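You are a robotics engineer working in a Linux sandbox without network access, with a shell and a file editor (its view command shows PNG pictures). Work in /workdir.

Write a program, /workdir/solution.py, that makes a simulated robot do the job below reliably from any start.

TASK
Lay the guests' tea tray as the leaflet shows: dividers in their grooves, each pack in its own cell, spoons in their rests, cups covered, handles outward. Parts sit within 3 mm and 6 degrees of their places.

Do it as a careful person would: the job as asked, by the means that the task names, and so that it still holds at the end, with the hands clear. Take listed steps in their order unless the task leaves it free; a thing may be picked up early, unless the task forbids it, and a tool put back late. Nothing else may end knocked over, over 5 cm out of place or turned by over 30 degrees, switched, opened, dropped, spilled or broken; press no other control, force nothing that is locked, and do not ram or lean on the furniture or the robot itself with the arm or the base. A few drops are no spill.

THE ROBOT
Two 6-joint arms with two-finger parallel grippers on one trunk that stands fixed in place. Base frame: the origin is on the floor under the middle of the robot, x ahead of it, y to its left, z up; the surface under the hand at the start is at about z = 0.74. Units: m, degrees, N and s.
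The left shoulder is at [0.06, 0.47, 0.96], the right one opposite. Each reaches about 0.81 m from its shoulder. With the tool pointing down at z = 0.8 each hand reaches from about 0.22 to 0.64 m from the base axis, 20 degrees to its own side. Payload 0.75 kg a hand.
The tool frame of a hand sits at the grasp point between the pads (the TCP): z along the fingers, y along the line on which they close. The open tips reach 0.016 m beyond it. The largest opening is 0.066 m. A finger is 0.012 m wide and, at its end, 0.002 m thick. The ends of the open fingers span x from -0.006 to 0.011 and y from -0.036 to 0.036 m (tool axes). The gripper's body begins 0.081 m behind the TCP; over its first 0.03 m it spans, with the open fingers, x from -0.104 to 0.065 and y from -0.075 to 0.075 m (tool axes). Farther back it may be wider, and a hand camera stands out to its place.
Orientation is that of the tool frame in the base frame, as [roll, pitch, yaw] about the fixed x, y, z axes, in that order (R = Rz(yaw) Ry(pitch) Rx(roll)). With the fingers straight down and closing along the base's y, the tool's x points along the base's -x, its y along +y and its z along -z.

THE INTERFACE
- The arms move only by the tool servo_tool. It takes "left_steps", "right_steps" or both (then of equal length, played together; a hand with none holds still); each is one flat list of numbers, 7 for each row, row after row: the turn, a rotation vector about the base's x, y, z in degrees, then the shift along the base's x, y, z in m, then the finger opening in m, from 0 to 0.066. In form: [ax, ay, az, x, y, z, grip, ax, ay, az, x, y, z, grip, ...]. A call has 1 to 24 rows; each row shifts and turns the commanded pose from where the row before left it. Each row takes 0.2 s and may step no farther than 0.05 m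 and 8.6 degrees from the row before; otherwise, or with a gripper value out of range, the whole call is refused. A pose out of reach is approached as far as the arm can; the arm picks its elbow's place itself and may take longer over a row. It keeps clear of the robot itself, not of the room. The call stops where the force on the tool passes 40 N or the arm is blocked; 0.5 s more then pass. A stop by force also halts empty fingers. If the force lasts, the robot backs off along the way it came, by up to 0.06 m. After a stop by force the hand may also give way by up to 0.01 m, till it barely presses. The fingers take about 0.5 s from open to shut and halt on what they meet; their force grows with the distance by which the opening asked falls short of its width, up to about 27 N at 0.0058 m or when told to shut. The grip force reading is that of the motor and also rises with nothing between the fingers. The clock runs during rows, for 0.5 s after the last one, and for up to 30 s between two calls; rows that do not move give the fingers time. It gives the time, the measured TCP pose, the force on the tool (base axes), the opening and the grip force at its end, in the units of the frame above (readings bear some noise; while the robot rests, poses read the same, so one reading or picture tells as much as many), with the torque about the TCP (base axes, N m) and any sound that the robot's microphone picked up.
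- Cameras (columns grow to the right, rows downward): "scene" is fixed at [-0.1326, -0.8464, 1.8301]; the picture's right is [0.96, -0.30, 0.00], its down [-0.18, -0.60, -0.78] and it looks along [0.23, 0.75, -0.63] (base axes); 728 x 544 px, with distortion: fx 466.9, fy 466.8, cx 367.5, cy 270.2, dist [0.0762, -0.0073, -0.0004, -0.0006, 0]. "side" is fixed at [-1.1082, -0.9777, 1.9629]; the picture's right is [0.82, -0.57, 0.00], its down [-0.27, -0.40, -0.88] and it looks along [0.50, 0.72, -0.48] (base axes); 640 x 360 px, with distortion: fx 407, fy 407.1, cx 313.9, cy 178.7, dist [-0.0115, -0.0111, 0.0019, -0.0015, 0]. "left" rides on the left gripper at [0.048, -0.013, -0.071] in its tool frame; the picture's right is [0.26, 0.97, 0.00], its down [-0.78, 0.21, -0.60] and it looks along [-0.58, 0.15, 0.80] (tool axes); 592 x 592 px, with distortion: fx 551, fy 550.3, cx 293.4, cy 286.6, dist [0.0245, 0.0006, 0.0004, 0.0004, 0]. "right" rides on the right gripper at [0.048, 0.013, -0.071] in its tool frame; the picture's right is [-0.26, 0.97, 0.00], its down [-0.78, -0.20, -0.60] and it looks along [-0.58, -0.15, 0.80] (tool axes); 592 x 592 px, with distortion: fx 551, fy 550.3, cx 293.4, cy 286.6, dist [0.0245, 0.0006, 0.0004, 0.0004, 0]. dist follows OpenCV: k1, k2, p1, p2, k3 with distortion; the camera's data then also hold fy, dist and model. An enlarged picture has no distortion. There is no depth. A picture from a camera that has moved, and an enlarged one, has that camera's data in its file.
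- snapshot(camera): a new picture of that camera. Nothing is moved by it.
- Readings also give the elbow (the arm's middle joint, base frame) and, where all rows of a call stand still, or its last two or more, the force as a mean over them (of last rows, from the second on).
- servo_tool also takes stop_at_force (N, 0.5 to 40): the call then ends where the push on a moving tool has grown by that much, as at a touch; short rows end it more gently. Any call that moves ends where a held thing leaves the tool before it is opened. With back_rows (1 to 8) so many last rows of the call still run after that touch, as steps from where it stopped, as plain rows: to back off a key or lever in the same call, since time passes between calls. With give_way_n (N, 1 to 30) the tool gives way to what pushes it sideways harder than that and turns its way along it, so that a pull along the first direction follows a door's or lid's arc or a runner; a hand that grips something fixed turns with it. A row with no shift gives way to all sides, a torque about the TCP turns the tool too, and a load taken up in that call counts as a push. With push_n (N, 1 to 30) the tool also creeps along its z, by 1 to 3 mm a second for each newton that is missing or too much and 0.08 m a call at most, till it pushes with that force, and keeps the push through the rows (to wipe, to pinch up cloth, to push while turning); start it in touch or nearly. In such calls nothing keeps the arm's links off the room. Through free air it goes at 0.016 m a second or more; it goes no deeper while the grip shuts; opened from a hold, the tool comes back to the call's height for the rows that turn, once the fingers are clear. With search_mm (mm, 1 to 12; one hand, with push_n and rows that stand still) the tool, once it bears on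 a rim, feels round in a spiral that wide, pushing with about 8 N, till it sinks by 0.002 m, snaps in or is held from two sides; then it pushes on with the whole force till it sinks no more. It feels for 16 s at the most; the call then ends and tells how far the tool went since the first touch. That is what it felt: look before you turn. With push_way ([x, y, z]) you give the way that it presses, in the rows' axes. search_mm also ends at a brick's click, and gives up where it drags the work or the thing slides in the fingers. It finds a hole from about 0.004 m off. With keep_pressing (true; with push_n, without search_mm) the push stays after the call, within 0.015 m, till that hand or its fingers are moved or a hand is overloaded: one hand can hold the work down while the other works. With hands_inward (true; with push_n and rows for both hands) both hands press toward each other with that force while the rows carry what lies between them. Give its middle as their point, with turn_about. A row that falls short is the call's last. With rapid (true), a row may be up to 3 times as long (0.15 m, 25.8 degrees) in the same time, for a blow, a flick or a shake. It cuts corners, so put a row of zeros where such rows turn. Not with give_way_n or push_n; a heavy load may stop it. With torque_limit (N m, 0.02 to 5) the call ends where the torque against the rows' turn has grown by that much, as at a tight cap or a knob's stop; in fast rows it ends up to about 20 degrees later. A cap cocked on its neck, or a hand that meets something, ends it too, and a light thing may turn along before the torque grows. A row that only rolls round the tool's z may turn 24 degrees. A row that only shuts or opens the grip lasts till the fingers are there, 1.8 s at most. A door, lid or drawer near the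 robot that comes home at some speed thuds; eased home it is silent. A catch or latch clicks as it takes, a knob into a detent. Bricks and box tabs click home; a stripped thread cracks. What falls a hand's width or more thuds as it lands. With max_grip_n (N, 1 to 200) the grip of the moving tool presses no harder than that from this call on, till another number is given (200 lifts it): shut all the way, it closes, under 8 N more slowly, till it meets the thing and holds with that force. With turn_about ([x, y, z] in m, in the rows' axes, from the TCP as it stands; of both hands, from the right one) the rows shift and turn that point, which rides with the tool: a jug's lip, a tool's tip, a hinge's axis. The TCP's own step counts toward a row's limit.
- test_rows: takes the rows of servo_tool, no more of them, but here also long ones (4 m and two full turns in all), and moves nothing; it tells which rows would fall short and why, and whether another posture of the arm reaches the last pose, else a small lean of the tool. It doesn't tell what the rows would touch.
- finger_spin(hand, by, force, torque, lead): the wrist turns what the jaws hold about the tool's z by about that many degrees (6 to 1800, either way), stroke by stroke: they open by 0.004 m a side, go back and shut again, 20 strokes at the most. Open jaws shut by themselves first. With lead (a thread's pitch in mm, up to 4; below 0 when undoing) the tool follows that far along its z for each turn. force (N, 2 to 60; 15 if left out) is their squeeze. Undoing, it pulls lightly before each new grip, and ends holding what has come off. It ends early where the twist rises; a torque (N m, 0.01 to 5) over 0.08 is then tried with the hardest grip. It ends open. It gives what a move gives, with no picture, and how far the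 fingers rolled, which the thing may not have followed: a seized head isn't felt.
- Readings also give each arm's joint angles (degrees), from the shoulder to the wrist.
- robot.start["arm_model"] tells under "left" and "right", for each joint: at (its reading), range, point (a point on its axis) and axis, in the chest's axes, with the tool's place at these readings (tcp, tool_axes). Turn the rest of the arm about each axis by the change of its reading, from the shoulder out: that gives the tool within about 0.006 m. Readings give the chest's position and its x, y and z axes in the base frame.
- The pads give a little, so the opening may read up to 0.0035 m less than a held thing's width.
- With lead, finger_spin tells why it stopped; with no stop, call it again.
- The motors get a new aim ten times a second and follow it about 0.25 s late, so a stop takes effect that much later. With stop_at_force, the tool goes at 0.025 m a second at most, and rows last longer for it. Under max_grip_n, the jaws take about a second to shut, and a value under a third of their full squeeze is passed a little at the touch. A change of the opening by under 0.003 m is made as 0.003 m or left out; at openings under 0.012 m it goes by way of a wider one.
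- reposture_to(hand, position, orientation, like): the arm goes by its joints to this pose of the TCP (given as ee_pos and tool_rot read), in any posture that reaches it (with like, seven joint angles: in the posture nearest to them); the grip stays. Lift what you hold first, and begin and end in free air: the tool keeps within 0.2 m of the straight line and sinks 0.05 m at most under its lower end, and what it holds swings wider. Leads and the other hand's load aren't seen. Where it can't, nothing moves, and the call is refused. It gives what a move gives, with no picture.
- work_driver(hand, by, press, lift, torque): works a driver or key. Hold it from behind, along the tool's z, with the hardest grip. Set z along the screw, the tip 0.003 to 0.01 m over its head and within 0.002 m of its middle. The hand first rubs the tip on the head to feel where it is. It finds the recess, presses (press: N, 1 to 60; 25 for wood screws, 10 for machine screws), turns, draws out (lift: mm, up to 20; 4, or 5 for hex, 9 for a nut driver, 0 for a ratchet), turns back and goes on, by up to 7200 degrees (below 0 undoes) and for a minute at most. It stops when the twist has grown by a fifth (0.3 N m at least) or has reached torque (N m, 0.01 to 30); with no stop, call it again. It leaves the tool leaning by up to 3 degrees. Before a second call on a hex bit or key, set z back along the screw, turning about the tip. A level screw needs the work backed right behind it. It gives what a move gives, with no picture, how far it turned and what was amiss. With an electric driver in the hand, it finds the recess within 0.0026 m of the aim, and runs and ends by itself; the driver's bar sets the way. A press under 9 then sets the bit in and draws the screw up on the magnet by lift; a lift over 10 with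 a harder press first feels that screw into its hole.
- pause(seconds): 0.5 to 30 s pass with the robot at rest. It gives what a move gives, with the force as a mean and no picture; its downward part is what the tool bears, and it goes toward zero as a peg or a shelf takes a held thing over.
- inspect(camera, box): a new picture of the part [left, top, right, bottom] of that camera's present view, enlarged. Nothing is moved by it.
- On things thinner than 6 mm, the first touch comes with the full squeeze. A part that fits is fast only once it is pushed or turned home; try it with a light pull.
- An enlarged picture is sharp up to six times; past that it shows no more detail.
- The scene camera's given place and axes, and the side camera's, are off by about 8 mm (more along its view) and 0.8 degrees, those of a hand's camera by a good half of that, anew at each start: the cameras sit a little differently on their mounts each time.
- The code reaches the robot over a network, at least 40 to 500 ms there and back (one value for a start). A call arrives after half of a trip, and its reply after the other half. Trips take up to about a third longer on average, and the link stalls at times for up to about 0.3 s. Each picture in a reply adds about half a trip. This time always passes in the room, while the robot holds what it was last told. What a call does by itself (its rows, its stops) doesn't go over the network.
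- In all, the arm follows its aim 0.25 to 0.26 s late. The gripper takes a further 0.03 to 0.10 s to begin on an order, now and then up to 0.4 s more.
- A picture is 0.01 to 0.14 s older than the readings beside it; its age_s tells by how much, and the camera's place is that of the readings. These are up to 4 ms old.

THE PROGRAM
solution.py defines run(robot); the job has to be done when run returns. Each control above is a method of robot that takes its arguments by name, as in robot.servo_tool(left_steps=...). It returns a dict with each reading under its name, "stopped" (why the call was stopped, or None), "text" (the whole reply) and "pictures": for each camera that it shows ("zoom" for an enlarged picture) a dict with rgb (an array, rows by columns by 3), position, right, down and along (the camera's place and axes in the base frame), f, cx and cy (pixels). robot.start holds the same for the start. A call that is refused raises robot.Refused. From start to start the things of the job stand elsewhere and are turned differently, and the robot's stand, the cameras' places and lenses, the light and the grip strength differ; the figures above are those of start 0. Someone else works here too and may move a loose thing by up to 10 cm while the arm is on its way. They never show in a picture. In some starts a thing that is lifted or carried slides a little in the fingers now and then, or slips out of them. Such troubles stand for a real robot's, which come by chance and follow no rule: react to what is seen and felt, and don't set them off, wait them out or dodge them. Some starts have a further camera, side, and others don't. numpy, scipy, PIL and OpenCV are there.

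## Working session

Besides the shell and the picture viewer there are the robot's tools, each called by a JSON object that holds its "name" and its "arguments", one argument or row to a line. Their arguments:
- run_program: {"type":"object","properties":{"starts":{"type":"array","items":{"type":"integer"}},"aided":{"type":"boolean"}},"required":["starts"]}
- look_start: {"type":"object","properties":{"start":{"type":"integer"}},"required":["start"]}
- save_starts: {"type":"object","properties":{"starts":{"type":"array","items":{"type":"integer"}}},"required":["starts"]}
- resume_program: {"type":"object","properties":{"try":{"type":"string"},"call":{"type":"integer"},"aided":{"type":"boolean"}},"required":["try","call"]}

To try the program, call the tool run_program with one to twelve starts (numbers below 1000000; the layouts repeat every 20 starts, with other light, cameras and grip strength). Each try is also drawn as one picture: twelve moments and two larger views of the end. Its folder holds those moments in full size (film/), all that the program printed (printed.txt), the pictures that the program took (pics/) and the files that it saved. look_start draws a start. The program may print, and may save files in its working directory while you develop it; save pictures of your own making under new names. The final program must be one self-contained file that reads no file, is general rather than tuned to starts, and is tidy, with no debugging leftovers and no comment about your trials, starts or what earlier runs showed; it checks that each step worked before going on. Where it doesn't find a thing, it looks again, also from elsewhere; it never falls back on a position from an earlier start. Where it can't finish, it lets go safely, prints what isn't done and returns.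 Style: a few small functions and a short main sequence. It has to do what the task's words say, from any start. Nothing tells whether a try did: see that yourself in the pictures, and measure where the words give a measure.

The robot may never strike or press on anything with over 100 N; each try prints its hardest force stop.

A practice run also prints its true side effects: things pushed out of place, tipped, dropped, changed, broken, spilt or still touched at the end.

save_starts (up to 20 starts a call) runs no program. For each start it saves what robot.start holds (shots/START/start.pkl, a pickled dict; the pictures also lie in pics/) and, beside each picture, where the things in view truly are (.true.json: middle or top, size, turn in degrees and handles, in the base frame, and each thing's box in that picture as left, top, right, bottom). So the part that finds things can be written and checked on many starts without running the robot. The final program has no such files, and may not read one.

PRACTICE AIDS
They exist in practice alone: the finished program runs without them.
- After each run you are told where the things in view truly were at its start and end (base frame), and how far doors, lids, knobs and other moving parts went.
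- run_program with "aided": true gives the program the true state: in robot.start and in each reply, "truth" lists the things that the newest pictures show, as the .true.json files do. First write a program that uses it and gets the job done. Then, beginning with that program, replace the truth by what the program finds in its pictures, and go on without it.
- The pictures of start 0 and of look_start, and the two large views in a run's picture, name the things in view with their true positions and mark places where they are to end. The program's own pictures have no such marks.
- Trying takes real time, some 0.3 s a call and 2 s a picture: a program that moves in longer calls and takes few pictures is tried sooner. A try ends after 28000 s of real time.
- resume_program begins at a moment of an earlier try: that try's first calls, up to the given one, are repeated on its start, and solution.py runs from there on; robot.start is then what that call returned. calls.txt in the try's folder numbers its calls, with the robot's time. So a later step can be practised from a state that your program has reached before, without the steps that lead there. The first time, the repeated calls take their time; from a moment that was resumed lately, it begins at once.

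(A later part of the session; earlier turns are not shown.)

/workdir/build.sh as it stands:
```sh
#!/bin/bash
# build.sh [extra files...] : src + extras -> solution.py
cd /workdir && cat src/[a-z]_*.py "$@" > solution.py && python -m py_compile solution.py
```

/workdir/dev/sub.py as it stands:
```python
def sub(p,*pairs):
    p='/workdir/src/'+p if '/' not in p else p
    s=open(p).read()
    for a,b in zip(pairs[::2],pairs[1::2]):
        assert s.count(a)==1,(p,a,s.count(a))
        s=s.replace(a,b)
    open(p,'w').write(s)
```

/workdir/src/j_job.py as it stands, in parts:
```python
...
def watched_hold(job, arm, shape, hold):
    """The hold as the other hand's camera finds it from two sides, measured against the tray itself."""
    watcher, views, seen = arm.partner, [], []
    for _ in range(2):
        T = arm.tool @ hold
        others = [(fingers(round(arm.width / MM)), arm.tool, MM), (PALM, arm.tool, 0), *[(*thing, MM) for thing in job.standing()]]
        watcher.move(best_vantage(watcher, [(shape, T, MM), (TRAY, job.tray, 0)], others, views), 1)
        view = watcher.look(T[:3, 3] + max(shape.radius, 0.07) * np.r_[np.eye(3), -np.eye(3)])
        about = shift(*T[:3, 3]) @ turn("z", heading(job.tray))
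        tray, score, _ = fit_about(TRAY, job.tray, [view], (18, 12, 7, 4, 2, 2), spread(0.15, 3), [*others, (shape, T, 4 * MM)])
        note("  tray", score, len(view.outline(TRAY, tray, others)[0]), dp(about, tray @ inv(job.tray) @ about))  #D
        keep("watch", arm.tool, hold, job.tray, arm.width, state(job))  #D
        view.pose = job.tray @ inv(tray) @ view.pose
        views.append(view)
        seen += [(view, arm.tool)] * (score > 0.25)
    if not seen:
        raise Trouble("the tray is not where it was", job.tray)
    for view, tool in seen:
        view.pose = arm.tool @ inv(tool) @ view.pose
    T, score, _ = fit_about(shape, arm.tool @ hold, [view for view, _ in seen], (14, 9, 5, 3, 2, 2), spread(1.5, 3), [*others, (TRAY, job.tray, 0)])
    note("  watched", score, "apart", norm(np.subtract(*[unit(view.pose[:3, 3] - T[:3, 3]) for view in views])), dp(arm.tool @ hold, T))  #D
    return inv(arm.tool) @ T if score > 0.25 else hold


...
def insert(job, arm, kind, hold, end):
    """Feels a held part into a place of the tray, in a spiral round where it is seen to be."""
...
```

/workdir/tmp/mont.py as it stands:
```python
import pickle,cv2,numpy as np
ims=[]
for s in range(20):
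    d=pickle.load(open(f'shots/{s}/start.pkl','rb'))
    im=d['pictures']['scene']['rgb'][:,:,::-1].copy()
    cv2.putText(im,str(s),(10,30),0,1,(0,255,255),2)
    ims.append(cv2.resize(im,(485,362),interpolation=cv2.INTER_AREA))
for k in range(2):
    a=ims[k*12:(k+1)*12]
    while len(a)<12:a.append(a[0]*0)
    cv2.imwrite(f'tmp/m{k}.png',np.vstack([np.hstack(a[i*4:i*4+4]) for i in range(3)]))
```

```bash
cd /workdir && cat src/f_calibrate.py; cat dev/sum.py; cat dev/n1.py; cat dev/tl.sh; ./build.sh dev/debug.py && python -c "import ast;ast.parse(open('solution.py').read())"
```

```text
# ---------------------------------------------------------------- calibration

AREA = (0.2, 0.76), (-0.56, 0.72)
STAGES = ((12, 8, 5, 3, 2), spread(2, 10)), ((6, 4, 2, 1), spread(1, 4)), ((2, 1, 1), spread(0.5, 2))


def calibrate_camera(arm, views):
    """Finds the camera's seat from the fingers' outline, and its colour cast from the table."""
    still = copy.copy(views[0])
    still.rgb = np.minimum(np.sort([view.rgb for view in views], 0)[-2], 110)
    still.pose, still.blind = arm.given_mount, 0 * still.blind
    shadow = copy.copy(still)
    _, bright = cv2.threshold(cv2.GaussianBlur(still.rgb.max(2), (0, 0), 1), 0, 90, cv2.THRESH_OTSU)
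    shadow.rgb = cv2.cvtColor(cv2.GaussianBlur(bright, (0, 0), 1), cv2.COLOR_GRAY2RGB)
    fits = [fit(fingers(66), shift(*start), [shadow], (12, 8, 5, 3, 2, 1), spread(0.4, 5))
            for start in itertools.product((-7 * MM, 0, 7 * MM), repeat=3)]
    T, score, _ = fit(fingers(66), max(fits, key=lambda f: f[1])[0], [still], (2, 1, 1), spread(0.1, 2))
    note("mount", max(f[1] for f in fits), score, dp(np.eye(4), T))  #D
    arm.mount = inv(T) @ arm.given_mount
    arm.lens.pose = arm.mount
    arm.lens.mask(fingers(66), np.eye(4), 1 * MM)
    tints = []
    for view in views:
        view.pose, view.blind = arm.camera(view), arm.lens.blind
        pixels = view.project(grid((0.3, 0.7), (-0.5, 0.6), 0.01, TABLE))
        u, v = pixels[view.shows(pixels)].astype(int).T
        tints.append(cv2.blur(view.rgb, (5, 5))[v, u] + 1.0)
    tints = np.vstack(tints)
    tints = tints[tints[:, 1] > 30] / tints[tints[:, 1] > 30, 1:2]
    arm.cast = np.float32(np.median(tints[tints[:, 0] < np.percentile(tints[:, 0], 35)], 0) / (0.83, 1, 0.84))


def align_views(arms, views):
    """Rough joint offsets: those with which all views show the wood in the same places."""
    points = grid(*AREA, 0.012, TABLE + 0.014)

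    def disagreement(x, woods):
        values = []
        for view, wood in zip(views, woods):
            view.arm.errors = np.pad(x.reshape(-1, 6)[arms.index(view.arm)], (0, 12))
            view.pose = view.arm.camera(view)
            values.append(cv2.remap(wood, np.float32(view.project(points) / 2), None, cv2.INTER_LINEAR))
        wood, seen = np.moveaxis(values, -1, 0)
        mean = wood.sum(0) / (seen.sum(0) + 1e-3)
        return np.r_[(wood - mean * seen).ravel(), x / np.tile(ERROR_SPREAD[:6], 2)]

    x = np.zeros(12)
    for blur in (12, 5):
        woods = []
        for view in views:
            seen = np.pad(view.blind[16:-16:2, 16:-16:2] == 0, 8)
            woods.append(cv2.GaussianBlur(np.float32(np.dstack([view.coloured("wood") & seen, seen])), (0, 0), blur))
        for _ in range(5):
            r = disagreement(x, woods)
            J = np.array([disagreement(x + 0.2 * e, woods) - r for e in np.eye(12)]).T / 0.2
            x = x - np.linalg.solve(J.T @ J, J.T @ r)
    disagreement(x, woods)


def find_slab(views, shape, ys, yaws, taken=()):
    """The pose on the table at which a wooden slab best covers the wood, and the table lies round it."""
    step, points = 0.005, grid(*AREA, 0.005, TABLE + 0.014)
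    evidence = np.float32(votes(views, "wood", points) - votes(views, "table", points))
    for other, T in taken:
        evidence[other.depth(moved(inv(T), points - (0, 0, 0.01)).reshape(-1, 3)).reshape(evidence.shape) > 0] = -0.3
    best = []
    for yaw in yaws:
        local = moved(turn("z", -yaw), grid((-0.25, 0.251), (-0.25, 0.251), step))[..., :2]
        outside = (abs(local) - shape.corners[:, :2].max(0)).max(-1)
        template = np.float32(np.clip(-outside / step, -1, 1) * np.where(abs(outside) < 0.02, 1, 0.3 * (outside < 0)))
        match = cv2.filter2D(evidence, -1, template, borderType=cv2.BORDER_CONSTANT)
        match[(points[..., 1] < ys[0]) | (points[..., 1] > ys[1])] = -np.inf
        best.append((match.max(), yaw, *points.reshape(-1, 3)[match.argmax(), :2]))
    _, yaw, x, y = max(best)
    return shift(x, y, TABLE) @ turn("z", yaw)


def find_fixtures(views):
    """Rough poses of the tray, the board with the rack and the board with the spoons."""
    T = find_slab(views, TRAY, (-0.15, 0.27), range(0, 180, 3))
    found = [(TRAY, max(T, T @ turn("z", 180), key=lambda T: sum(fit(TRAY, T, [view], *STAGES[0])[1] for view in views)))]
    for shape, ys in ((RACK_BOARD, (0.2, 0.7)), (SPOON_BOARD, (-0.55, -0.05))):
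        found.append((shape, find_slab(views, shape, ys, range(-135, -45, 3), found)))
    return found


def bundle(arms, views, fixtures, reaches, freedom):
    """Fits the fixtures in each view, then the arms' errors and the fixtures' poses to all these fits. Gives the misfit too."""
    sightings = []
    for view, (k, (shape, T)) in itertools.product(views, enumerate(fixtures)):
        seen, score, information = fit_about(shape, T, [view], reaches, freedom)
        if score > 0.25:
            doubt = inv(information - np.diag(0.99 * freedom ** -2.0)) * 4 + np.diag(spread(0.1, 0.4) ** 2)
            sightings.append((views.index(view), k, inv(seen) @ view.pose, np.linalg.cholesky(inv(doubt)).T))

    def state(x):
        for arm, errors in zip(arms, x[:36].reshape(2, 18)):
            arm.errors = errors * ERROR_SPREAD
        for view in views:
            view.pose = view.arm.camera(view)
        return [(shape, shift(dx / 100, dy / 100) @ T @ turn("z", yaw)) for (shape, T), (dx, dy, yaw) in zip(fixtures, x[36:].reshape(-1, 3))]

    def misfit(x):
        poses = state(x)
        return np.array([root @ untwist(back @ inv(views[i].pose) @ poses[k][1]) for i, k, back, root in sightings])

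    x = np.r_[np.ravel([arm.errors / ERROR_SPREAD for arm in arms]), np.zeros(3 * len(fixtures))]
    prior = np.diag(np.where(np.arange(len(x)) < 36, 1, 0.01))
    r = misfit(x)
    J = np.stack([misfit(x + 0.01 * e) - r for e in np.eye(len(x))], -1) / 0.01
    for scale in (100, 30, 10, 5, 3, 3, 3):
        weighted = J / (1 + (norm(r) / scale) ** 2)[:, None, None]
        x = x - np.linalg.solve(np.einsum("nij,nik->jk", weighted, J) + prior, np.einsum("nij,ni->j", weighted, r) + prior @ x)
        r = misfit(x)
    return state(x), np.median(norm(r))
"""sum.py RUN [-v]: one line per start of a dev run, judged on the last truth"""
import sys,glob,pickle,re,numpy as np
def load(d):
    out=[]
    with open(d+'/log.pkl','rb') as f:
        while True:
            try: c=pickle.load(f)
            except Exception: return out
            if c[0]!='keep': out.append(c)
GOAL=[('divider',x,76,44,0) for x in(-114,-76,-38)]+[(n,x,76,53,0) for n,x in(('green',-133),('breakfast',-95),('coffee pack',-57),('sugar',-19))]+[('bottle',110,68,81,None),('milk',0,-18,24,None),('milk',0,-78,24,None),('spoon',-50,-45.5,33,0),('spoon',50,-45.5,33,0),('tea cup',-119.2,-40,43,180),('tea cup',119.2,-40,43,0),('cover',-108,-40,84,None),('cover',108,-40,84,None)]
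for d in sorted(glob.glob(f'/workdir/runs/{sys.argv[1]}_start*'),key=lambda d:int(d.split('start')[1])):
    C=load(d);notes=open(d+'/notes.txt').read();tr=C[-1][2].get('truth',[]);line=''
    tray=[t for c in C for t in c[2].get('truth',[]) if t['name']=='tea tray']
    if tray:
        t=tray[-1];a=np.radians(t['yaw']);R=np.array([[np.cos(a),np.sin(a),0],[-np.sin(a),np.cos(a),0],[0,0,1]]);o=np.r_[t['centre'][:2],.74];worst=0
        for n,x,y,z,yaw in GOAL:
            c=[(R@(np.array(u['centre'])-o)*1e3-(x,y,z),u) for k in [k for k in C if 'truth' in k[2]][-6:] for u in k[2]['truth'] if n in u['name']]
            if not c: line+=f' {n}:unseen';continue
            e,u=min(c,key=lambda c:np.linalg.norm(c[0]));dy=0 if yaw is None else (u['yaw']-t['yaw']-yaw+90)%180-90
            ti=u.get('tilt',0);ti=min(ti,180-ti) if n=='divider' else ti
            if '-v' in sys.argv or np.linalg.norm(e)>2.6 or abs(dy)>4.5 or ti>4: line+=f' {n}:{e.round(1)} y{dy:.0f} t{ti}'
            else: worst=max(worst,np.linalg.norm(e))
        line+=f' worst {worst:.1f}'
    T=[c[2]['time_s'] for c in C if 'time_s' in c[2]][-1]
    print(d.split('/')[-1],f'{T:.0f}s {len(C)}c carries {notes.count("CARRY")} slips {sum("left the tool" in str(c[2].get("stopped")) for c in C)} trouble {len(re.findall("TROUBLE (?!in put)",notes))} reviews {notes.count("REVIEW")} short {notes.count("SHORT")}',line,'|',open(d+'/printed.txt').read().replace('\n',';') if glob.glob(d+'/printed.txt') else '')
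"""n1.py RUN..: tries per put, by kind; tray samples"""
import sys,re,glob,collections
D=collections.defaultdict(list)
for d in sorted(sum([glob.glob(f'/workdir/runs/{r}_start*') for r in sys.argv[1:]],[]),key=lambda d:int(d.split('start')[1])):
    n=d.split('start')[1];name=None;ts=[];ent=False;seen=collections.Counter()
    for l in open(d+'/notes.txt'):
        m=re.search(r'CARRY (.*?) (left|right) .*lean \[ *([\d.]+) +([\d.]+)',l)
        if m: name=m[1];name='pack' if 'tea' in name or name in('coffee','sugar') else name;side=m[2][0];lean=float(m[4]);ts=[];ent=False;seen[name]+=1
        m=re.search(r'  tray ([\d.]+) (\d+)',l)
        if m: ts.append(int(m[2]))
        if ' enter ' in l: ent=True
        m=re.search(r'lowered (to -?[\d.]+ try|spoon) (\d+)',l)
        if name and seen[name]<8 and ent and (m or 'put it does not go' in l):
            D[name].append(f"{n}{side}{lean:.0f}:{m[2] if m else 'X'}({ts[-1] if ts else None})");ent=False
for k,v in D.items(): print(k,' '.join(v))
#!/bin/bash
# tl.sh RUN from to : condensed timeline
awk -v a=$2 -v b=$3 '{n=substr($2,2)+0} n>=a && n<=b' /workdir/runs/$1/notes.txt | grep -E "${4:-CARRY|TROUBLE|pull |located|SHORT|lowered}" | sed -E 's/stopped in row [0-9]+ \((left|right) hand\): //; s/; the commanded pose is now the measured one//; s/ +/ /g; s/^ ?[0-9]+ //; s/np.float64//g' | cut -c1-${5:-125}
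```

{"name": "run_program", "arguments": {
  "starts": [25,28,14,16],
  "aided": true
}}

```text
start 25: the program ran to its end; ended at 161 s after 78 calls; force stops 0; side effects: none; picture: runs/030_start25/film.png
truly, at the start (base frame, m): tea tray middle [0.52, 0.106, 0.765], turned -10.0 degrees; divider middle [0.506, 0.33, 0.772], turned -93.0 degrees; green tea pack middle [0.613, 0.368, 0.781], turned -93.0 degrees; breakfast tea pack middle [0.619, 0.496, 0.781], turned -93.0 degrees; coffee pack middle [0.61, 0.304, 0.781], turned -93.0 degrees; sugar pack middle [0.616, 0.432, 0.781], turned -93.0 degrees; tea cup middle [0.647, -0.115, 0.78], turned -52.0 degrees; cup cover middle [0.481, -0.297, 0.762], turned -13.0 degrees; milk portion middle [0.33, 0.443, 0.756], turned 128.0 degrees; coffee spoon middle [0.427, -0.142, 0.761], turned -93.0 degrees; tea cup middle [0.612, -0.352, 0.781], turned -62.0 degrees; cup cover middle [0.378, -0.355, 0.761], turned 76.0 degrees; milk portion middle [0.364, 0.359, 0.762], turned -152.0 degrees; coffee spoon middle [0.424, -0.197, 0.761], turned -93.0 degrees; sealed water bottle middle [0.533, -0.172, 0.819], turned -13.0 degrees; parts board middle [0.497, -0.235, 0.753], turned -93.0 degrees
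truly, at the end (base frame, m): tea tray middle [0.493, 0.121, 0.765], turned -11.0 degrees; divider middle [0.513, 0.479, 0.772], turned -93.0 degrees; divider middle [0.51, 0.404, 0.772], turned -93.0 degrees; divider middle [0.449, 0.206, 0.792], turned 137.0 degrees; green tea pack middle [0.613, 0.368, 0.781], turned -93.0 degrees; breakfast tea pack middle [0.619, 0.496, 0.781], turned -93.0 degrees; coffee pack middle [0.61, 0.304, 0.781], turned -93.0 degrees; sugar pack middle [0.616, 0.432, 0.781], turned -93.0 degrees; tea cup middle [0.647, -0.115, 0.78], turned -52.0 degrees; cup cover middle [0.481, -0.297, 0.762], turned -13.0 degrees; milk portion middle [0.33, 0.443, 0.756], turned 128.0 degrees; coffee spoon middle [0.427, -0.142, 0.761], turned -93.0 degrees; tea cup middle [0.612, -0.352, 0.781], turned -62.0 degrees; cup cover middle [0.378, -0.355, 0.761], turned 76.0 degrees; milk portion middle [0.364, 0.359, 0.762], turned -152.0 degrees; coffee spoon middle [0.424, -0.197, 0.761], turned -93.0 degrees
truly, parts that move: cream welcome box right front ear turns from 90 (shut) to 0 (open) degrees: -0 at the start, -0 to -0 on the way, -0 at the end
CRASH TypeError: can't multiply sequence by non-int of type 'numpy.bool'
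cpu 38 s, 248 MB

start 28: the program ran to its end; ended at 171 s after 80 calls; force stops 0; side effects: none; picture: runs/030_start28/film.png
truly, at the start (base frame, m): tea tray middle [0.513, 0.022, 0.765], turned -90.0 degrees; divider middle [0.458, 0.435, 0.772], turned -92.0 degrees; divider middle [0.456, 0.36, 0.772], turned -92.0 degrees; divider middle [0.454, 0.285, 0.772], turned -92.0 degrees; green tea pack middle [0.602, 0.31, 0.781], turned -146.0 degrees; breakfast tea pack middle [0.577, 0.46, 0.781], turned 3.0 degrees; coffee pack middle [0.582, 0.237, 0.781], turned 3.0 degrees; sugar pack middle [0.581, 0.39, 0.781], turned -100.0 degrees; tea cup middle [0.554, -0.23, 0.781], turned -94.0 degrees; cup cover middle [0.422, -0.418, 0.761], turned 95.0 degrees; milk portion middle [0.394, 0.374, 0.762], turned 86.0 degrees; coffee spoon middle [0.371, -0.199, 0.761], turned -94.0 degrees; tea cup middle [0.558, -0.411, 0.781], turned -159.0 degrees; cup cover middle [0.317, -0.413, 0.761], turned 117.0 degrees; milk portion middle [0.523, 0.386, 0.762], turned 176.0 degrees; coffee spoon middle [0.368, -0.254, 0.761], turned -94.0 degrees
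truly, at the end (base frame, m): tea tray middle [0.397, 0.024, 0.765], turned -88.0 degrees; divider middle [0.458, 0.435, 0.772], turned -92.0 degrees; divider middle [0.456, 0.36, 0.772], turned -92.0 degrees; divider middle [0.47, 0.067, 0.802], turned -88.0 degrees; green tea pack middle [0.602, 0.31, 0.781], turned -146.0 degrees; breakfast tea pack middle [0.577, 0.46, 0.781], turned 3.0 degrees; coffee pack middle [0.582, 0.237, 0.781], turned 3.0 degrees; sugar pack middle [0.581, 0.39, 0.781], turned -100.0 degrees; tea cup middle [0.554, -0.23, 0.781], turned -94.0 degrees; cup cover middle [0.422, -0.418, 0.761], turned 95.0 degrees; milk portion middle [0.394, 0.374, 0.762], turned 86.0 degrees; coffee spoon middle [0.371, -0.199, 0.761], turned -94.0 degrees; tea cup middle [0.558, -0.411, 0.781], turned -159.0 degrees; cup cover middle [0.317, -0.413, 0.761], turned 117.0 degrees; milk portion middle [0.523, 0.386, 0.762], turned 176.0 degrees; coffee spoon middle [0.368, -0.254, 0.761], turned -94.0 degrees
CRASH TypeError: can't multiply sequence by non-int of type 'numpy.bool'
cpu 36 s, 250 MB

start 14: the program ran to its end; ended at 171 s after 84 calls; force stops 0; side effects: none; picture: runs/030_start14/film.png
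truly, at the start (base frame, m): tea tray middle [0.526, 0.089, 0.765], turned -94.0 degrees; divider middle [0.459, 0.48, 0.772], turned -90.0 degrees; divider middle [0.459, 0.405, 0.772], turned -90.0 degrees; divider middle [0.459, 0.33, 0.772], turned -90.0 degrees; green tea pack middle [0.564, 0.373, 0.781], turned -90.0 degrees; breakfast tea pack middle [0.588, 0.524, 0.781], turned 143.0 degrees; coffee pack middle [0.564, 0.309, 0.781], turned -90.0 degrees; sugar pack middle [0.596, 0.428, 0.781], turned 86.0 degrees; tea cup middle [0.572, -0.171, 0.781], turned -177.0 degrees; cup cover middle [0.449, -0.362, 0.762], turned -140.0 degrees; milk portion middle [0.326, 0.454, 0.762], turned -68.0 degrees; coffee spoon middle [0.359, -0.176, 0.761], turned -86.0 degrees; tea cup middle [0.581, -0.351, 0.781], turned -53.0 degrees; cup cover middle [0.301, -0.358, 0.762], turned 87.0 degrees; milk portion middle [0.389, 0.364, 0.762], turned 167.0 degrees; coffee spoon middle [0.362, -0.231, 0.761], turned -86.0 degrees
truly, at the end (base frame, m): tea tray middle [0.407, 0.058, 0.765], turned -92.0 degrees; divider middle [0.459, 0.48, 0.772], turned -90.0 degrees; divider middle [0.459, 0.405, 0.772], turned -90.0 degrees; divider middle [0.492, 0.109, 0.792], turned -161.0 degrees; green tea pack middle [0.564, 0.373, 0.781], turned -90.0 degrees; breakfast tea pack middle [0.589, 0.524, 0.781], turned 143.0 degrees; coffee pack middle [0.564, 0.309, 0.781], turned -90.0 degrees; sugar pack middle [0.596, 0.428, 0.781], turned 86.0 degrees; tea cup middle [0.572, -0.171, 0.781], turned -177.0 degrees; cup cover middle [0.449, -0.362, 0.762], turned -140.0 degrees; milk portion middle [0.326, 0.454, 0.762], turned -68.0 degrees; coffee spoon middle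 [0.359, -0.176, 0.761], turned -86.0 degrees; tea cup middle [0.581, -0.351, 0.781], turned -53.0 degrees; cup cover middle [0.301, -0.358, 0.762], turned 87.0 degrees; milk portion middle [0.389, 0.364, 0.762], turned 167.0 degrees; coffee spoon middle [0.362, -0.231, 0.761], turned -86.0 degrees
CRASH TypeError: can't multiply sequence by non-int of type 'numpy.bool'
cpu 35 s, 250 MB

start 16: the program ran to its end; ended at 154 s after 81 calls; force stops 0; side effects: none; picture: runs/030_start16/film.png
truly, at the start (base frame, m): tea tray middle [0.459, 0.083, 0.765], turned -88.0 degrees; divider middle [0.459, 0.48, 0.772], turned -90.0 degrees; divider middle [0.459, 0.405, 0.772], turned -90.0 degrees; divider middle [0.459, 0.33, 0.772], turned -90.0 degrees; green tea pack middle [0.574, 0.374, 0.781], turned -144.0 degrees; breakfast tea pack middle [0.564, 0.501, 0.781], turned -90.0 degrees; coffee pack middle [0.603, 0.301, 0.781], turned 135.0 degrees; sugar pack middle [0.564, 0.437, 0.781], turned -90.0 degrees; tea cup middle [0.577, -0.199, 0.781], turned -85.0 degrees; cup cover middle [0.455, -0.309, 0.762], turned -88.0 degrees; milk portion middle [0.317, 0.462, 0.762], turned 179.0 degrees; coffee spoon middle [0.36, -0.152, 0.761], turned -88.0 degrees; tea cup middle [0.561, -0.359, 0.781], turned -133.0 degrees; cup cover middle [0.323, -0.293, 0.762], turned -124.0 degrees; milk portion middle [0.28, 0.316, 0.756], turned -88.0 degrees; coffee spoon middle [0.362, -0.207, 0.761], turned -88.0 degrees
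truly, at the end (base frame, m): tea tray middle [0.404, 0.069, 0.765], turned -86.0 degrees; divider middle [0.459, 0.48, 0.772], turned -90.0 degrees; divider middle [0.459, 0.405, 0.772], turned -90.0 degrees; divider middle [0.478, 0.112, 0.784], turned -86.0 degrees; green tea pack middle [0.574, 0.374, 0.781], turned -145.0 degrees; breakfast tea pack middle [0.564, 0.501, 0.781], turned -90.0 degrees; coffee pack middle [0.603, 0.301, 0.781], turned 135.0 degrees; sugar pack middle [0.564, 0.437, 0.781], turned -90.0 degrees; tea cup middle [0.577, -0.199, 0.781], turned -85.0 degrees; cup cover middle [0.455, -0.309, 0.762], turned -88.0 degrees; milk portion middle [0.317, 0.462, 0.762], turned 179.0 degrees; coffee spoon middle [0.36, -0.152, 0.761], turned -88.0 degrees; tea cup middle [0.561, -0.359, 0.781], turned -133.0 degrees; cup cover middle [0.323, -0.293, 0.762], turned -124.0 degrees; milk portion middle [0.28, 0.316, 0.756], turned -88.0 degrees; coffee spoon middle [0.362, -0.207, 0.761], turned -88.0 degrees
CRASH TypeError: can't multiply sequence by non-int of type 'numpy.bool'
cpu 40 s, 250 MB
```

```bash
cd /workdir && python - <<'E'
import sys; sys.path.insert(0,'dev')
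from sub import sub
sub('src/j_job.py','seen += [(view, arm.tool)] * (score > 0.25)','seen += [(view, arm.tool)] if score > 0.25 else []')
E
for s in 25 28 14 16; do grep -E "  tray|held" runs/030_start$s/notes.txt; ls runs/030_start$s/pics | grep zoom; done; cat dev/mont.py; cat dev/rep.py; cat dev/off.py
```

```text
 105 #43   tray 0.65 mm[0.2 0.2 0.7] deg[-0.0 0.0 -0.1]
 151 #72   held 0.64 10 mm[-0.9 0.1 -5.1] deg[0.2 -0.7 0.3]
 157 #75   tray 0.71 313 mm[-0.7 -0.5 -0.6] deg[0.0 0.0 -0.1]
093_zoom.json
093_zoom.png
 106 #44   tray 0.75 mm[-0.2 -0.3 -0.1] deg[0.0 -0.0 0.0]
 162 #74   held 0.49 1 mm[1.3 0.0 0.7] deg[0.3 -0.7 -0.2]
 168 #77   tray 0.72 318 mm[-1.4 0.8 0.1] deg[0.1 0.1 0.1]
096_zoom.json
096_zoom.png
 110 #44   tray 0.71 mm[-0.4 0.4 0.2] deg[0.1 -0.1 0.0]
 161 #78   held 0.57 1 mm[-1.4 0.2 0.4] deg[0.3 -0.6 0.4]
 168 #81   tray 0.77 322 mm[-0.8 0.0 0.3] deg[0.1 0.2 0.1]
101_zoom.json
101_zoom.png
 104 #44   tray 0.66 mm[-0.7 -1.2 0.9] deg[0.2 0.0 -0.1]
 145 #75   held 0.57 1 mm[0.2 0.1 0.4] deg[0.2 -0.2 0.1]
 151 #78   tray 0.73 340 mm[-1.2 2.7 -0.8] deg[0.1 -0.0 0.1]
096_zoom.json
096_zoom.png
import sys,cv2,numpy as np,os
def mont(ims,out,cols=5,w=380,labels=None):
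    T=[]
    for i,im in enumerate(ims):
        lab=labels[i] if labels else ''
        if isinstance(im,str): lab=lab or os.path.basename(im)[:-4];im=cv2.imread(im)
        h=w if im.shape[0]==im.shape[1] or T and T[0].shape[0]==w else int(w*im.shape[0]/im.shape[1])
        if T: h=T[0].shape[0]
        im=cv2.resize(im,(w,h),interpolation=cv2.INTER_AREA if w<im.shape[1] else cv2.INTER_CUBIC)
        cv2.putText(im,lab,(4,16),0,.5,(0,255,255),1);T.append(im)
    while len(T)%cols:T.append(T[0]*0)
    cv2.imwrite(out,np.vstack([np.hstack(T[i:i+cols]) for i in range(0,len(T),cols)]))
if __name__=='__main__': mont(sys.argv[3:],'tmp/m.png',int(sys.argv[1]),int(sys.argv[2]))
"""rebuilds views and job states of a dev run"""
from off import *
class Replay:
    def __init__(s,run):
        s.run=run=run if '/' in run else '/workdir/runs/'+run;s.raw=calls(run);s.files=[f for f in sorted(glob.glob(run+'/pics/*.png'),key=lambda f:int(os.path.basename(f).split('_')[0])) if '/000_' not in f]
        s.start=with_pics(run,0,s.raw[0][2]);s.shots=[];s.states=[];s.replies=[];n=-1;k=0
        s.files=[f for f in s.files]
        for name,a,r in s.raw:
            if name!='keep':
                n+=1;s.replies.append(r)
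                if name in('snapshot','inspect'): k+=1
            elif a=='view': s.shots.append((n,s.files[k-1],r))
            elif a=='job': s.states.append((n,r[0]))
        s.ground=next((st['ground'] for _,st in s.states if st['ground'] is not None),None)
    def job(s,call):
        call=max(call,s.states[0][0]);st=[x for n,x in s.states if n<=call][-1];j=Job(s)
        j.fixtures=list(zip((TRAY,RACK_BOARD,SPOON_BOARD),st['fixtures']));j.ground=[x['ground'] for n,x in s.states if n<=call and x['ground'] is not None][-1];j.drawn_to=j.tray
        allp=[T for step in STEPS for T in step.places]
        for p,(_,T,place) in zip(j.parts,st['parts']): p.pose=T;p.place=None if place is None else [q for q in allp if np.allclose(q,place)][0]
        for a,(e,m,c,q) in zip(j.arms,st['arms']):
            a.errors,a.mount,a.cast,a.angles=e,m,c,q;a.read=forward(a.side,q);a.lens.pose=m;a.lens.mask(fingers(66),np.eye(4),2*MM)
        return j
    def views(s,j,a,b):
        out=[]
        for n,f,(side,P,w,tool) in s.shots:
            if a<=n<=b:
                v=View(pic(f));v.arm=j.arms[side=='right'];v.n=n;v.name=f'{n}{side[0]}';v.tool=tool
                v.tool_read=v.read@inv(v.arm.given_mount);v.pose=v.arm.camera(v);v.mask(fingers(round(w/MM)),v.pose@inv(v.arm.mount),MM);out.append(v)
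        return out
    def truth(s,call,name):
        return [t for t in s.replies[call].get('truth',[]) if name in t['name']]
    def true_tray(s,call):
        t=[t for r in s.replies[:call+1] for t in r.get('truth',[]) if t['name']=='tea tray'][-1];return shift(*t['centre'][:2],TABLE)@turn('z',t['yaw'])
def sheet(ims,cols,f='/workdir/tmp/m.png'):
    ims=list(ims);ims+=[ims[0]*0]*(-len(ims)%cols);cv2.imwrite(f,np.vstack([np.hstack(ims[i:i+cols]) for i in range(0,len(ims),cols)]))
"""offline helpers on top of src/*"""
import sys,os,glob,json,pickle,time
sys.path.insert(0,'/workdir/dev')
from mont import mont
def src(*names):
    for n in names: exec(compile(open(n).read(),n,'exec'),globals())
note=keep=lambda *a:None
dp=lambda A,B:'mm%s deg%s'%((untwist(inv(A)@B)[3:]*1e3).round(1),np.degrees(untwist(inv(A)@B)[:3]).round(1))
src(*sorted(glob.glob('/workdir/src/[a-z]_*.py')))
np.set_printoptions(precision=3,suppress=True,linewidth=200)
def read_tool(r,side): return pose(Rotation.from_euler('xyz',r[side+'_tool_rot'],degrees=True).as_matrix(),r[side+'_ee_pos'])
def pic(f):
    c=json.load(open(f[:-3]+'json'));c['rgb']=cv2.imread(f)[...,::-1];return c
def load_old(run):
    L=pickle.load(open(run+'/log.pkl','rb'));S=[l for l in L if l['kind']=='snap']
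    fs=[f for f in sorted(glob.glob(run+'/pics/*.png')) if '/000_' not in f];vs=[]
    for l,f in zip(S,fs):
        v=View(pic(f));v.name=os.path.basename(f)[:-4];v.side=l['side'];v.tool=read_tool(l['arm'],v.side);v.width=l['arm'][v.side+'_width'];v.l=l;vs.append(v)
    return L,vs
def darkmask(vs):
    m=np.percentile([v.rgb.max(2) for v in vs],85,axis=0)<45
    m=cv2.dilate(cv2.morphologyEx(m.astype(np.uint8),cv2.MORPH_CLOSE,np.ones((41,41))),np.ones((13,13)))
    for v in vs: v.blind=m
def draw(v,items,s=1,box=None,gamma=.7,others=()):
    im=(255*(v.rgb[...,::-1]/255)**gamma).astype(np.uint8)
    x0,y0,w=(0,0,im.shape[0]) if box is None else box
    M=np.array([[s,0,-x0*s],[0,s,-y0*s]],float);im=cv2.warpAffine(im,M,(int(w*s*(im.shape[1]/im.shape[0] if box is None else 1)),int(w*s)),flags=cv2.INTER_CUBIC)
    for k,(sh,T) in enumerate(items):
        _,u,n=v.outline(sh,T,others)
        for p in (u-(x0,y0))*s: cv2.circle(im,tuple(np.int32(p*16)),15,[(0,255,255),(255,0,255),(0,0,255),(255,255,0)][k%4],-1,cv2.LINE_AA,4)
    return im
def crop(v,sh,T,size=400,pad=1.25,items=None,**k):
    u=v.project(moved(T,sh.corners));c=(u.min(0)+u.max(0))/2;w=(u.max(0)-u.min(0)).max()*pad
    return cv2.resize(draw(v,[(sh,T)] if items is None else items,size/w,(c[0]-w/2,c[1]-w/2,w),**k),(size,size))

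def calls(run):
    out=[]
    with open(run+'/log.pkl','rb') as f:
        while True:
            try: out.append(pickle.load(f))
            except EOFError: return out
def with_pics(run,i,r):
    r=dict(r);r['pictures']={c:dict(p,rgb=cv2.imread(f'{run}/pics/{i:03d}_{c}.png')[...,::-1]) for c,p in r.get('pictures',{}).items()};return r
class Snaps:
    """feeds the recorded snapshots of a run"""
    def __init__(s,run): s.run,s.C=run,calls(run);s.start=with_pics(run,0,s.C[0][2]);s.truth=s.start.get('truth')
    def views(s,arms,last=None):
        out=[]
        for i,(name,k,r) in enumerate(s.C[:last]):
            if 'left_ee_pos' in r:
                for a in arms.values(): a.take(r)
            if name=='snapshot' and k['camera'] in arms:
                s.snapshot=lambda camera:with_pics(s.run,i,r);v=arms[k['camera']].look();v.name=f'{i}{k["camera"][0]}';out.append(v)
        return out
    def truths(s):
        seen={}
        for _,_,r in s.C:
            for t in r.get('truth',[]): seen[t['name'],tuple(np.round(t['centre'],3))]=t
        return list(seen.values())
def dataset(run):
    S=Snaps(run);arms={s:Arm(S,s) for s in SIGN};return S,arms,S.views(arms)

class Survey:
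    """013 dataset: pictures only"""
    def __init__(s,n):
        s.n=n;s.run=f'/workdir/runs/013_start{n}';s.start=pickle.load(open(f'/workdir/shots/{n}/start.pkl','rb'))
        s.arms={k:Arm(s,k) for k in SIGN};s.views=[]
        for f in sorted(glob.glob(s.run+'/pics/*.png')):
            if '/000_' in f: continue
            side=f[:-4].split('_')[-1];s.snapshot=lambda camera:{'pictures':{side:pic(f)}}
            v=s.arms[side].look();v.name=os.path.basename(f)[:5];s.views.append(v)
        seen={}
        for f in glob.glob(f'/workdir/shots/{n}/pics/*.true.json'):
            d=json.load(open(f));d=d['things'] if isinstance(d,dict) else d
            for t in d: seen[t['name'],tuple(np.round(t['centre'],3))]=t
        s.truth=list(seen.values())
SET=[0,1,2,3,4,5,7,11,13,15,18]

def calibrated(n):
    S=Survey(n);S.F,A=pickle.load(open(f'/workdir/tmp/cal{n}.pkl','rb'))
    for a,x in zip(S.arms.values(),A): a.errors,a.mount,a.cast,a.lens.blind=x;a.lens.pose=a.mount
    for v in S.views: v.pose=v.arm.camera(v);v.blind=v.arm.lens.blind
    tr=[t for t in S.truth if t['name']=='tea tray'][0]
    S.to_truth=shift(*tr['centre'][:2],TABLE)@turn('z',tr['yaw'])@inv(S.F[0][1])
    return S
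```

```bash
cd /workdir && python dev/mont.py 4 400 runs/030_start25/pics/093_zoom.png runs/030_start28/pics/096_zoom.png runs/030_start14/pics/101_zoom.png runs/030_start16/pics/096_zoom.png; python -c "
import cv2;print(cv2.imread('runs/030_start25/pics/093_zoom.png').shape)"; cat runs/030_start25/pics/093_zoom.json | tr -d ' \n'; ./build.sh dev/debug.py
```

```text
(592, 592, 3)
{"position":[0.1532,0.0468,0.9884],"right":[-0.2982,0.9057,0.3013],"down":[0.4751,-0.1329,0.8698],"along":[0.8279,0.4026,-0.3907],"f":1876.1,"cx":263.2,"cy":384.8,"age_s":0.114}
```

View /workdir/tmp/m.png

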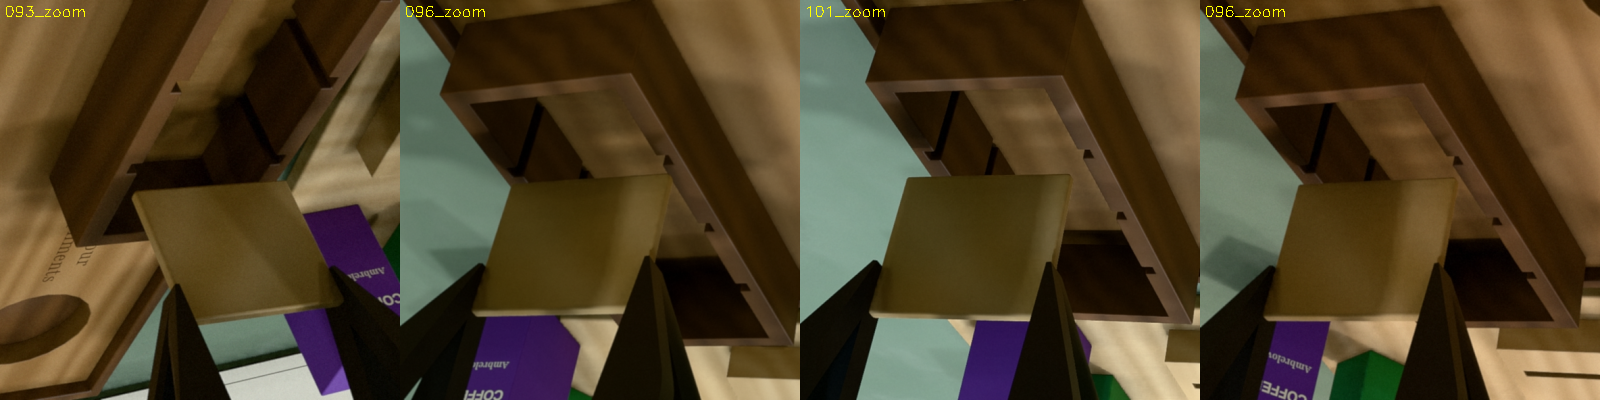

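{"name": "run_program", "arguments": {
  "starts": [25,28,14,16],
  "aided": true
}}

```text
start 25: the program ran to its end; ended at 1184 s after 715 calls; force stops 0; side effects: none; picture: runs/031_start25/film.png
truly, at the start (base frame, m): tea tray middle [0.52, 0.106, 0.765], turned -10.0 degrees; divider middle [0.506, 0.33, 0.772], turned -93.0 degrees; green tea pack middle [0.613, 0.368, 0.781], turned -93.0 degrees; breakfast tea pack middle [0.619, 0.496, 0.781], turned -93.0 degrees; coffee pack middle [0.61, 0.304, 0.781], turned -93.0 degrees; sugar pack middle [0.616, 0.432, 0.781], turned -93.0 degrees; tea cup middle [0.647, -0.115, 0.78], turned -52.0 degrees; cup cover middle [0.481, -0.297, 0.762], turned -13.0 degrees; milk portion middle [0.33, 0.443, 0.756], turned 128.0 degrees; coffee spoon middle [0.427, -0.142, 0.761], turned -93.0 degrees; tea cup middle [0.612, -0.352, 0.781], turned -62.0 degrees; cup cover middle [0.378, -0.355, 0.761], turned 76.0 degrees; milk portion middle [0.364, 0.359, 0.762], turned -152.0 degrees; coffee spoon middle [0.424, -0.197, 0.761], turned -93.0 degrees; sealed water bottle middle [0.533, -0.172, 0.819], turned -13.0 degrees; parts board middle [0.497, -0.235, 0.753], turned -93.0 degrees
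truly, at the end (base frame, m): tea tray middle [0.464, 0.096, 0.765], turned -9.0 degrees; divider middle [0.4, 0.183, 0.784], turned 171.0 degrees; divider middle [0.438, 0.177, 0.784], turned -9.0 degrees; green tea pack middle [0.344, 0.191, 0.793], turned -9.0 degrees; breakfast tea pack middle [0.381, 0.185, 0.793], turned 172.0 degrees; coffee pack middle [0.42, 0.179, 0.793], turned -9.0 degrees; sugar pack middle [0.457, 0.173, 0.793], turned 171.0 degrees; tea cup middle [0.339, 0.074, 0.783], turned 172.0 degrees; cup cover middle [0.351, 0.072, 0.824], turned -9.0 degrees; milk portion middle [0.461, 0.077, 0.764], turned 24.0 degrees; coffee spoon middle [0.506, 0.042, 0.773], turned -9.0 degrees; tea cup middle [0.576, 0.038, 0.783], turned -8.0 degrees; cup cover middle [0.565, 0.038, 0.824], turned -144.0 degrees; milk portion middle [0.452, 0.018, 0.764], turned -159.0 degrees; coffee spoon middle [0.407, 0.059, 0.773], turned -10.0 degrees; sealed water bottle middle [0.582, 0.147, 0.821], turned 40.0 degrees
truly, parts that move: cream welcome box right front ear turns from 90 (shut) to 0 (open) degrees: -0 at the start, -0 to -0 on the way, -0 at the end; cream welcome box right inner wall turns from 90 (shut) to 0 (open) degrees: 0 at the start, 0 to 0 on the way, 0 at the end
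cpu 124 s, 251 MB

start 28: the program ran to its end; ended at 1409 s after 965 calls; force stops 0; side effects: none; picture: runs/031_start28/film.png
truly, at the start (base frame, m): tea tray middle [0.513, 0.022, 0.765], turned -90.0 degrees; divider middle [0.458, 0.435, 0.772], turned -92.0 degrees; divider middle [0.456, 0.36, 0.772], turned -92.0 degrees; divider middle [0.454, 0.285, 0.772], turned -92.0 degrees; green tea pack middle [0.602, 0.31, 0.781], turned -146.0 degrees; breakfast tea pack middle [0.577, 0.46, 0.781], turned 3.0 degrees; coffee pack middle [0.582, 0.237, 0.781], turned 3.0 degrees; sugar pack middle [0.581, 0.39, 0.781], turned -100.0 degrees; tea cup middle [0.554, -0.23, 0.781], turned -94.0 degrees; cup cover middle [0.422, -0.418, 0.761], turned 95.0 degrees; milk portion middle [0.394, 0.374, 0.762], turned 86.0 degrees; coffee spoon middle [0.371, -0.199, 0.761], turned -94.0 degrees; tea cup middle [0.558, -0.411, 0.781], turned -159.0 degrees; cup cover middle [0.317, -0.413, 0.761], turned 117.0 degrees; milk portion middle [0.523, 0.386, 0.762], turned 176.0 degrees; coffee spoon middle [0.368, -0.254, 0.761], turned -94.0 degrees
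truly, at the end (base frame, m): tea tray middle [0.398, 0.024, 0.765], turned -88.0 degrees; divider middle [0.47, 0.14, 0.784], turned -88.0 degrees; divider middle [0.471, 0.102, 0.784], turned -88.0 degrees; divider middle [0.472, 0.064, 0.784], turned -88.0 degrees; green tea pack middle [0.468, 0.16, 0.793], turned 92.0 degrees; breakfast tea pack middle [0.471, 0.121, 0.793], turned -88.0 degrees; coffee pack middle [0.472, 0.083, 0.793], turned -88.0 degrees; sugar pack middle [0.474, 0.045, 0.793], turned -89.0 degrees; tea cup middle [0.361, -0.098, 0.783], turned -91.0 degrees; cup cover middle [0.354, 0.131, 0.824], turned -109.0 degrees; milk portion middle [0.321, 0.022, 0.764], turned -16.0 degrees; coffee spoon middle [0.351, 0.071, 0.773], turned -87.0 degrees; tea cup middle [0.354, 0.141, 0.783], turned 92.0 degrees; cup cover middle [0.362, -0.086, 0.824], turned 134.0 degrees; milk portion middle [0.381, 0.022, 0.764], turned 104.0 degrees; coffee spoon middle [0.354, -0.029, 0.773], turned -88.0 degrees
cpu 150 s, 253 MB

start 14: the program ran to its end; ended at 1744 s after 1105 calls; force stops 0; side effects: none; picture: runs/031_start14/film.png
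truly, at the start (base frame, m): tea tray middle [0.526, 0.089, 0.765], turned -94.0 degrees; divider middle [0.459, 0.48, 0.772], turned -90.0 degrees; divider middle [0.459, 0.405, 0.772], turned -90.0 degrees; divider middle [0.459, 0.33, 0.772], turned -90.0 degrees; green tea pack middle [0.564, 0.373, 0.781], turned -90.0 degrees; breakfast tea pack middle [0.588, 0.524, 0.781], turned 143.0 degrees; coffee pack middle [0.564, 0.309, 0.781], turned -90.0 degrees; sugar pack middle [0.596, 0.428, 0.781], turned 86.0 degrees; tea cup middle [0.572, -0.171, 0.781], turned -177.0 degrees; cup cover middle [0.449, -0.362, 0.762], turned -140.0 degrees; milk portion middle [0.326, 0.454, 0.762], turned -68.0 degrees; coffee spoon middle [0.359, -0.176, 0.761], turned -86.0 degrees; tea cup middle [0.581, -0.351, 0.781], turned -53.0 degrees; cup cover middle [0.301, -0.358, 0.762], turned 87.0 degrees; milk portion middle [0.389, 0.364, 0.762], turned 167.0 degrees; coffee spoon middle [0.362, -0.231, 0.761], turned -86.0 degrees
truly, at the end (base frame, m): tea tray middle [0.41, 0.063, 0.765], turned -91.0 degrees; divider middle [0.486, 0.138, 0.784], turned -91.0 degrees; divider middle [0.486, 0.1, 0.784], turned -91.0 degrees; green tea pack middle [0.488, 0.193, 0.793], turned -91.0 degrees; breakfast tea pack middle [0.488, 0.156, 0.793], turned 89.0 degrees; coffee pack middle [0.485, 0.12, 0.793], turned -91.0 degrees; sugar pack middle [0.485, 0.081, 0.793], turned 89.0 degrees; tea cup middle [0.366, -0.056, 0.783], turned -95.0 degrees; cup cover middle [0.371, 0.171, 0.824], turned 160.0 degrees; milk portion middle [0.33, 0.064, 0.764], turned 142.0 degrees; coffee spoon middle [0.365, 0.112, 0.773], turned -91.0 degrees; tea cup middle [0.371, 0.182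, 0.783], turned 90.0 degrees; cup cover middle [0.369, -0.045, 0.824], turned 97.0 degrees; milk portion middle [0.392, 0.062, 0.764], turned 90.0 degrees; coffee spoon middle [0.362, -0.182, 0.761], turned -126.0 degrees; sealed water bottle middle [0.476, -0.049, 0.821], turned -72.0 degrees
Not done: spoon
cpu 189 s, 257 MB

start 16: the program ran to its end; ended at 1427 s after 1088 calls; force stops 0; side effects: none; picture: runs/031_start16/film.png
truly, at the start (base frame, m): tea tray middle [0.459, 0.083, 0.765], turned -88.0 degrees; divider middle [0.459, 0.48, 0.772], turned -90.0 degrees; divider middle [0.459, 0.405, 0.772], turned -90.0 degrees; divider middle [0.459, 0.33, 0.772], turned -90.0 degrees; green tea pack middle [0.574, 0.374, 0.781], turned -144.0 degrees; breakfast tea pack middle [0.564, 0.501, 0.781], turned -90.0 degrees; coffee pack middle [0.603, 0.301, 0.781], turned 135.0 degrees; sugar pack middle [0.564, 0.437, 0.781], turned -90.0 degrees; tea cup middle [0.577, -0.199, 0.781], turned -85.0 degrees; cup cover middle [0.455, -0.309, 0.762], turned -88.0 degrees; milk portion middle [0.317, 0.462, 0.762], turned 179.0 degrees; coffee spoon middle [0.36, -0.152, 0.761], turned -88.0 degrees; tea cup middle [0.561, -0.359, 0.781], turned -133.0 degrees; cup cover middle [0.323, -0.293, 0.762], turned -124.0 degrees; milk portion middle [0.28, 0.316, 0.756], turned -88.0 degrees; coffee spoon middle [0.362, -0.207, 0.761], turned -88.0 degrees
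truly, at the end (base frame, m): tea tray middle [0.403, 0.068, 0.765], turned -86.0 degrees; divider middle [0.471, 0.187, 0.784], turned -86.0 degrees; divider middle [0.474, 0.149, 0.784], turned -86.0 degrees; divider middle [0.476, 0.112, 0.784], turned -86.0 degrees; green tea pack middle [0.47, 0.205, 0.793], turned 94.0 degrees; breakfast tea pack middle [0.471, 0.169, 0.793], turned -86.0 degrees; coffee pack middle [0.475, 0.13, 0.793], turned 94.0 degrees; sugar pack middle [0.477, 0.093, 0.793], turned -87.0 degrees; tea cup middle [0.356, 0.185, 0.783], turned 90.0 degrees; cup cover middle [0.372, -0.043, 0.824], turned -54.0 degrees; milk portion middle [0.386, 0.066, 0.764], turned 94.0 degrees; coffee spoon middle [0.36, 0.015, 0.773], turned -85.0 degrees; tea cup middle [0.371, -0.055, 0.783], turned -88.0 degrees; cup cover middle [0.355, 0.174, 0.824], turned 105.0 degrees; milk portion middle [0.326, 0.062, 0.764], turned -23.0 degrees; coffee spoon middle [0.354, 0.115, 0.773], turned -86.0 degrees
cpu 155 s, 254 MB
```

```bash
cd /workdir; python dev/sum.py 031; python dev/n1.py 031; python dev/sl.py 031; for s in 25 28 14 16; do grep -E "  tray " runs/031_start$s/notes.txt | awk '{print $4}' | sort -n | head -5 | tr '\n' ' '; echo -n " | "; grep -E "  watched " runs/031_start$s/notes.txt | awk '{print $4}' | sort -n | head -8 | tr '\n' ' '; echo; done
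```

```text
031_start14 1743s 1106c carries 18 slips 1 trouble 2 reviews 25 short 0  bottle:unseen spoon:[-98.2  -0.3   0. ] y0 t0 worst 2.4 | Not done: spoon;cpu 189 s, 257 MB;
031_start16 1426s 1089c carries 20 slips 0 trouble 2 reviews 10 short 0  bottle:unseen worst 1.5 | cpu 155 s, 254 MB;
031_start25 1184s 716c carries 19 slips 0 trouble 0 reviews 8 short 0  worst 1.7 | cpu 124 s, 251 MB;
031_start28 1409s 966c carries 20 slips 1 trouble 2 reviews 11 short 0  bottle:unseen worst 1.9 | cpu 150 s, 253 MB;
divider 14l0:1(432) 14l0:1(294) 14l0:1(238) 14l0:4(153) 16l0:1(272) 16l0:1(364) 16l0:1(189) 25l0:1(251) 25l0:1(230) 25l0:1(185) 28l0:1(403) 28l0:1(350) 28l0:1(225)
pack 14l8:1(300) 14l8:2(300) 14l0:1(91) 14l0:1(140) 14l8:1(94) 16l0:1(220) 16l0:2(220) 16l8:1(130) 16l8:1(98) 16l0:1(42) 25l0:1(157) 25l0:1(95) 25l8:1(89) 25l0:1(103) 28l8:1(214) 28l8:1(137) 28l8:1(95) 28l8:1(97)
bottle 14r8:1(363) 16r8:1(352) 25l16:1(243) 28r8:1(354)
milk 14l0:1(227) 14l0:1(314) 16l0:1(166) 16l40:1(199) 25l8:1(273) 25l40:1(179) 28l0:1(150) 28l0:1(177)
spoon 14r25:1(158) 14l20:1(48) 16r20:1(323) 16r8:1(203) 25r27:1(150) 25r16:1(154) 28r14:1(192) 28r8:1(170) 28l0:1(171)
cup 14r40:1(119) 14r16:1(162) 14r16:X(149) 14r16:1(196) 16r0:1(205) 16r0:X(256) 16r8:1(141) 16r8:4(196) 16l8:1(129) 16r8:1(191) 16r8:4(187) 25r40:1(118) 25r48:1(181) 25l0:1(271) 28r0:1(10) 28l16:1(159) 28r8:1(166) 28r8:X(174) 28r0:1(163)
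cover 14r40:1(168) 14r0:1(54) 16r40:1(233) 16r0:8(25) 25r40:1(97) 25r16:1(110) 28r32:1(132) 28r8:1(76)
031_start14 546 spoon carry 12 dt 3 way 0.13/0.24 z 61 -> [ 0.363 -0.182  0.021] d 0.08 34 found []
031_start28 839 cup carry 17 dt 3 way 0.11/0.23 z 98 -> [ 0.527 -0.234  0.041] d 0.08 0 found ['852  0.49 ']
0.53 0.56 0.58 0.58 0.61  | 0.50 0.56 0.59 0.60 0.64 0.65 0.65 0.65 
0.34 0.38 0.42 0.43 0.51  | 0.28 0.47 0.51 0.52 0.53 0.53 0.54 0.55 
0.41 0.46 0.47 0.49 0.53  | 0.29 0.53 0.54 0.56 0.59 0.59 0.60 0.60 
0.48 0.49 0.49 0.50 0.52  | 0.38 0.39 0.46 0.48 0.48 0.49 0.49 0.49 
```

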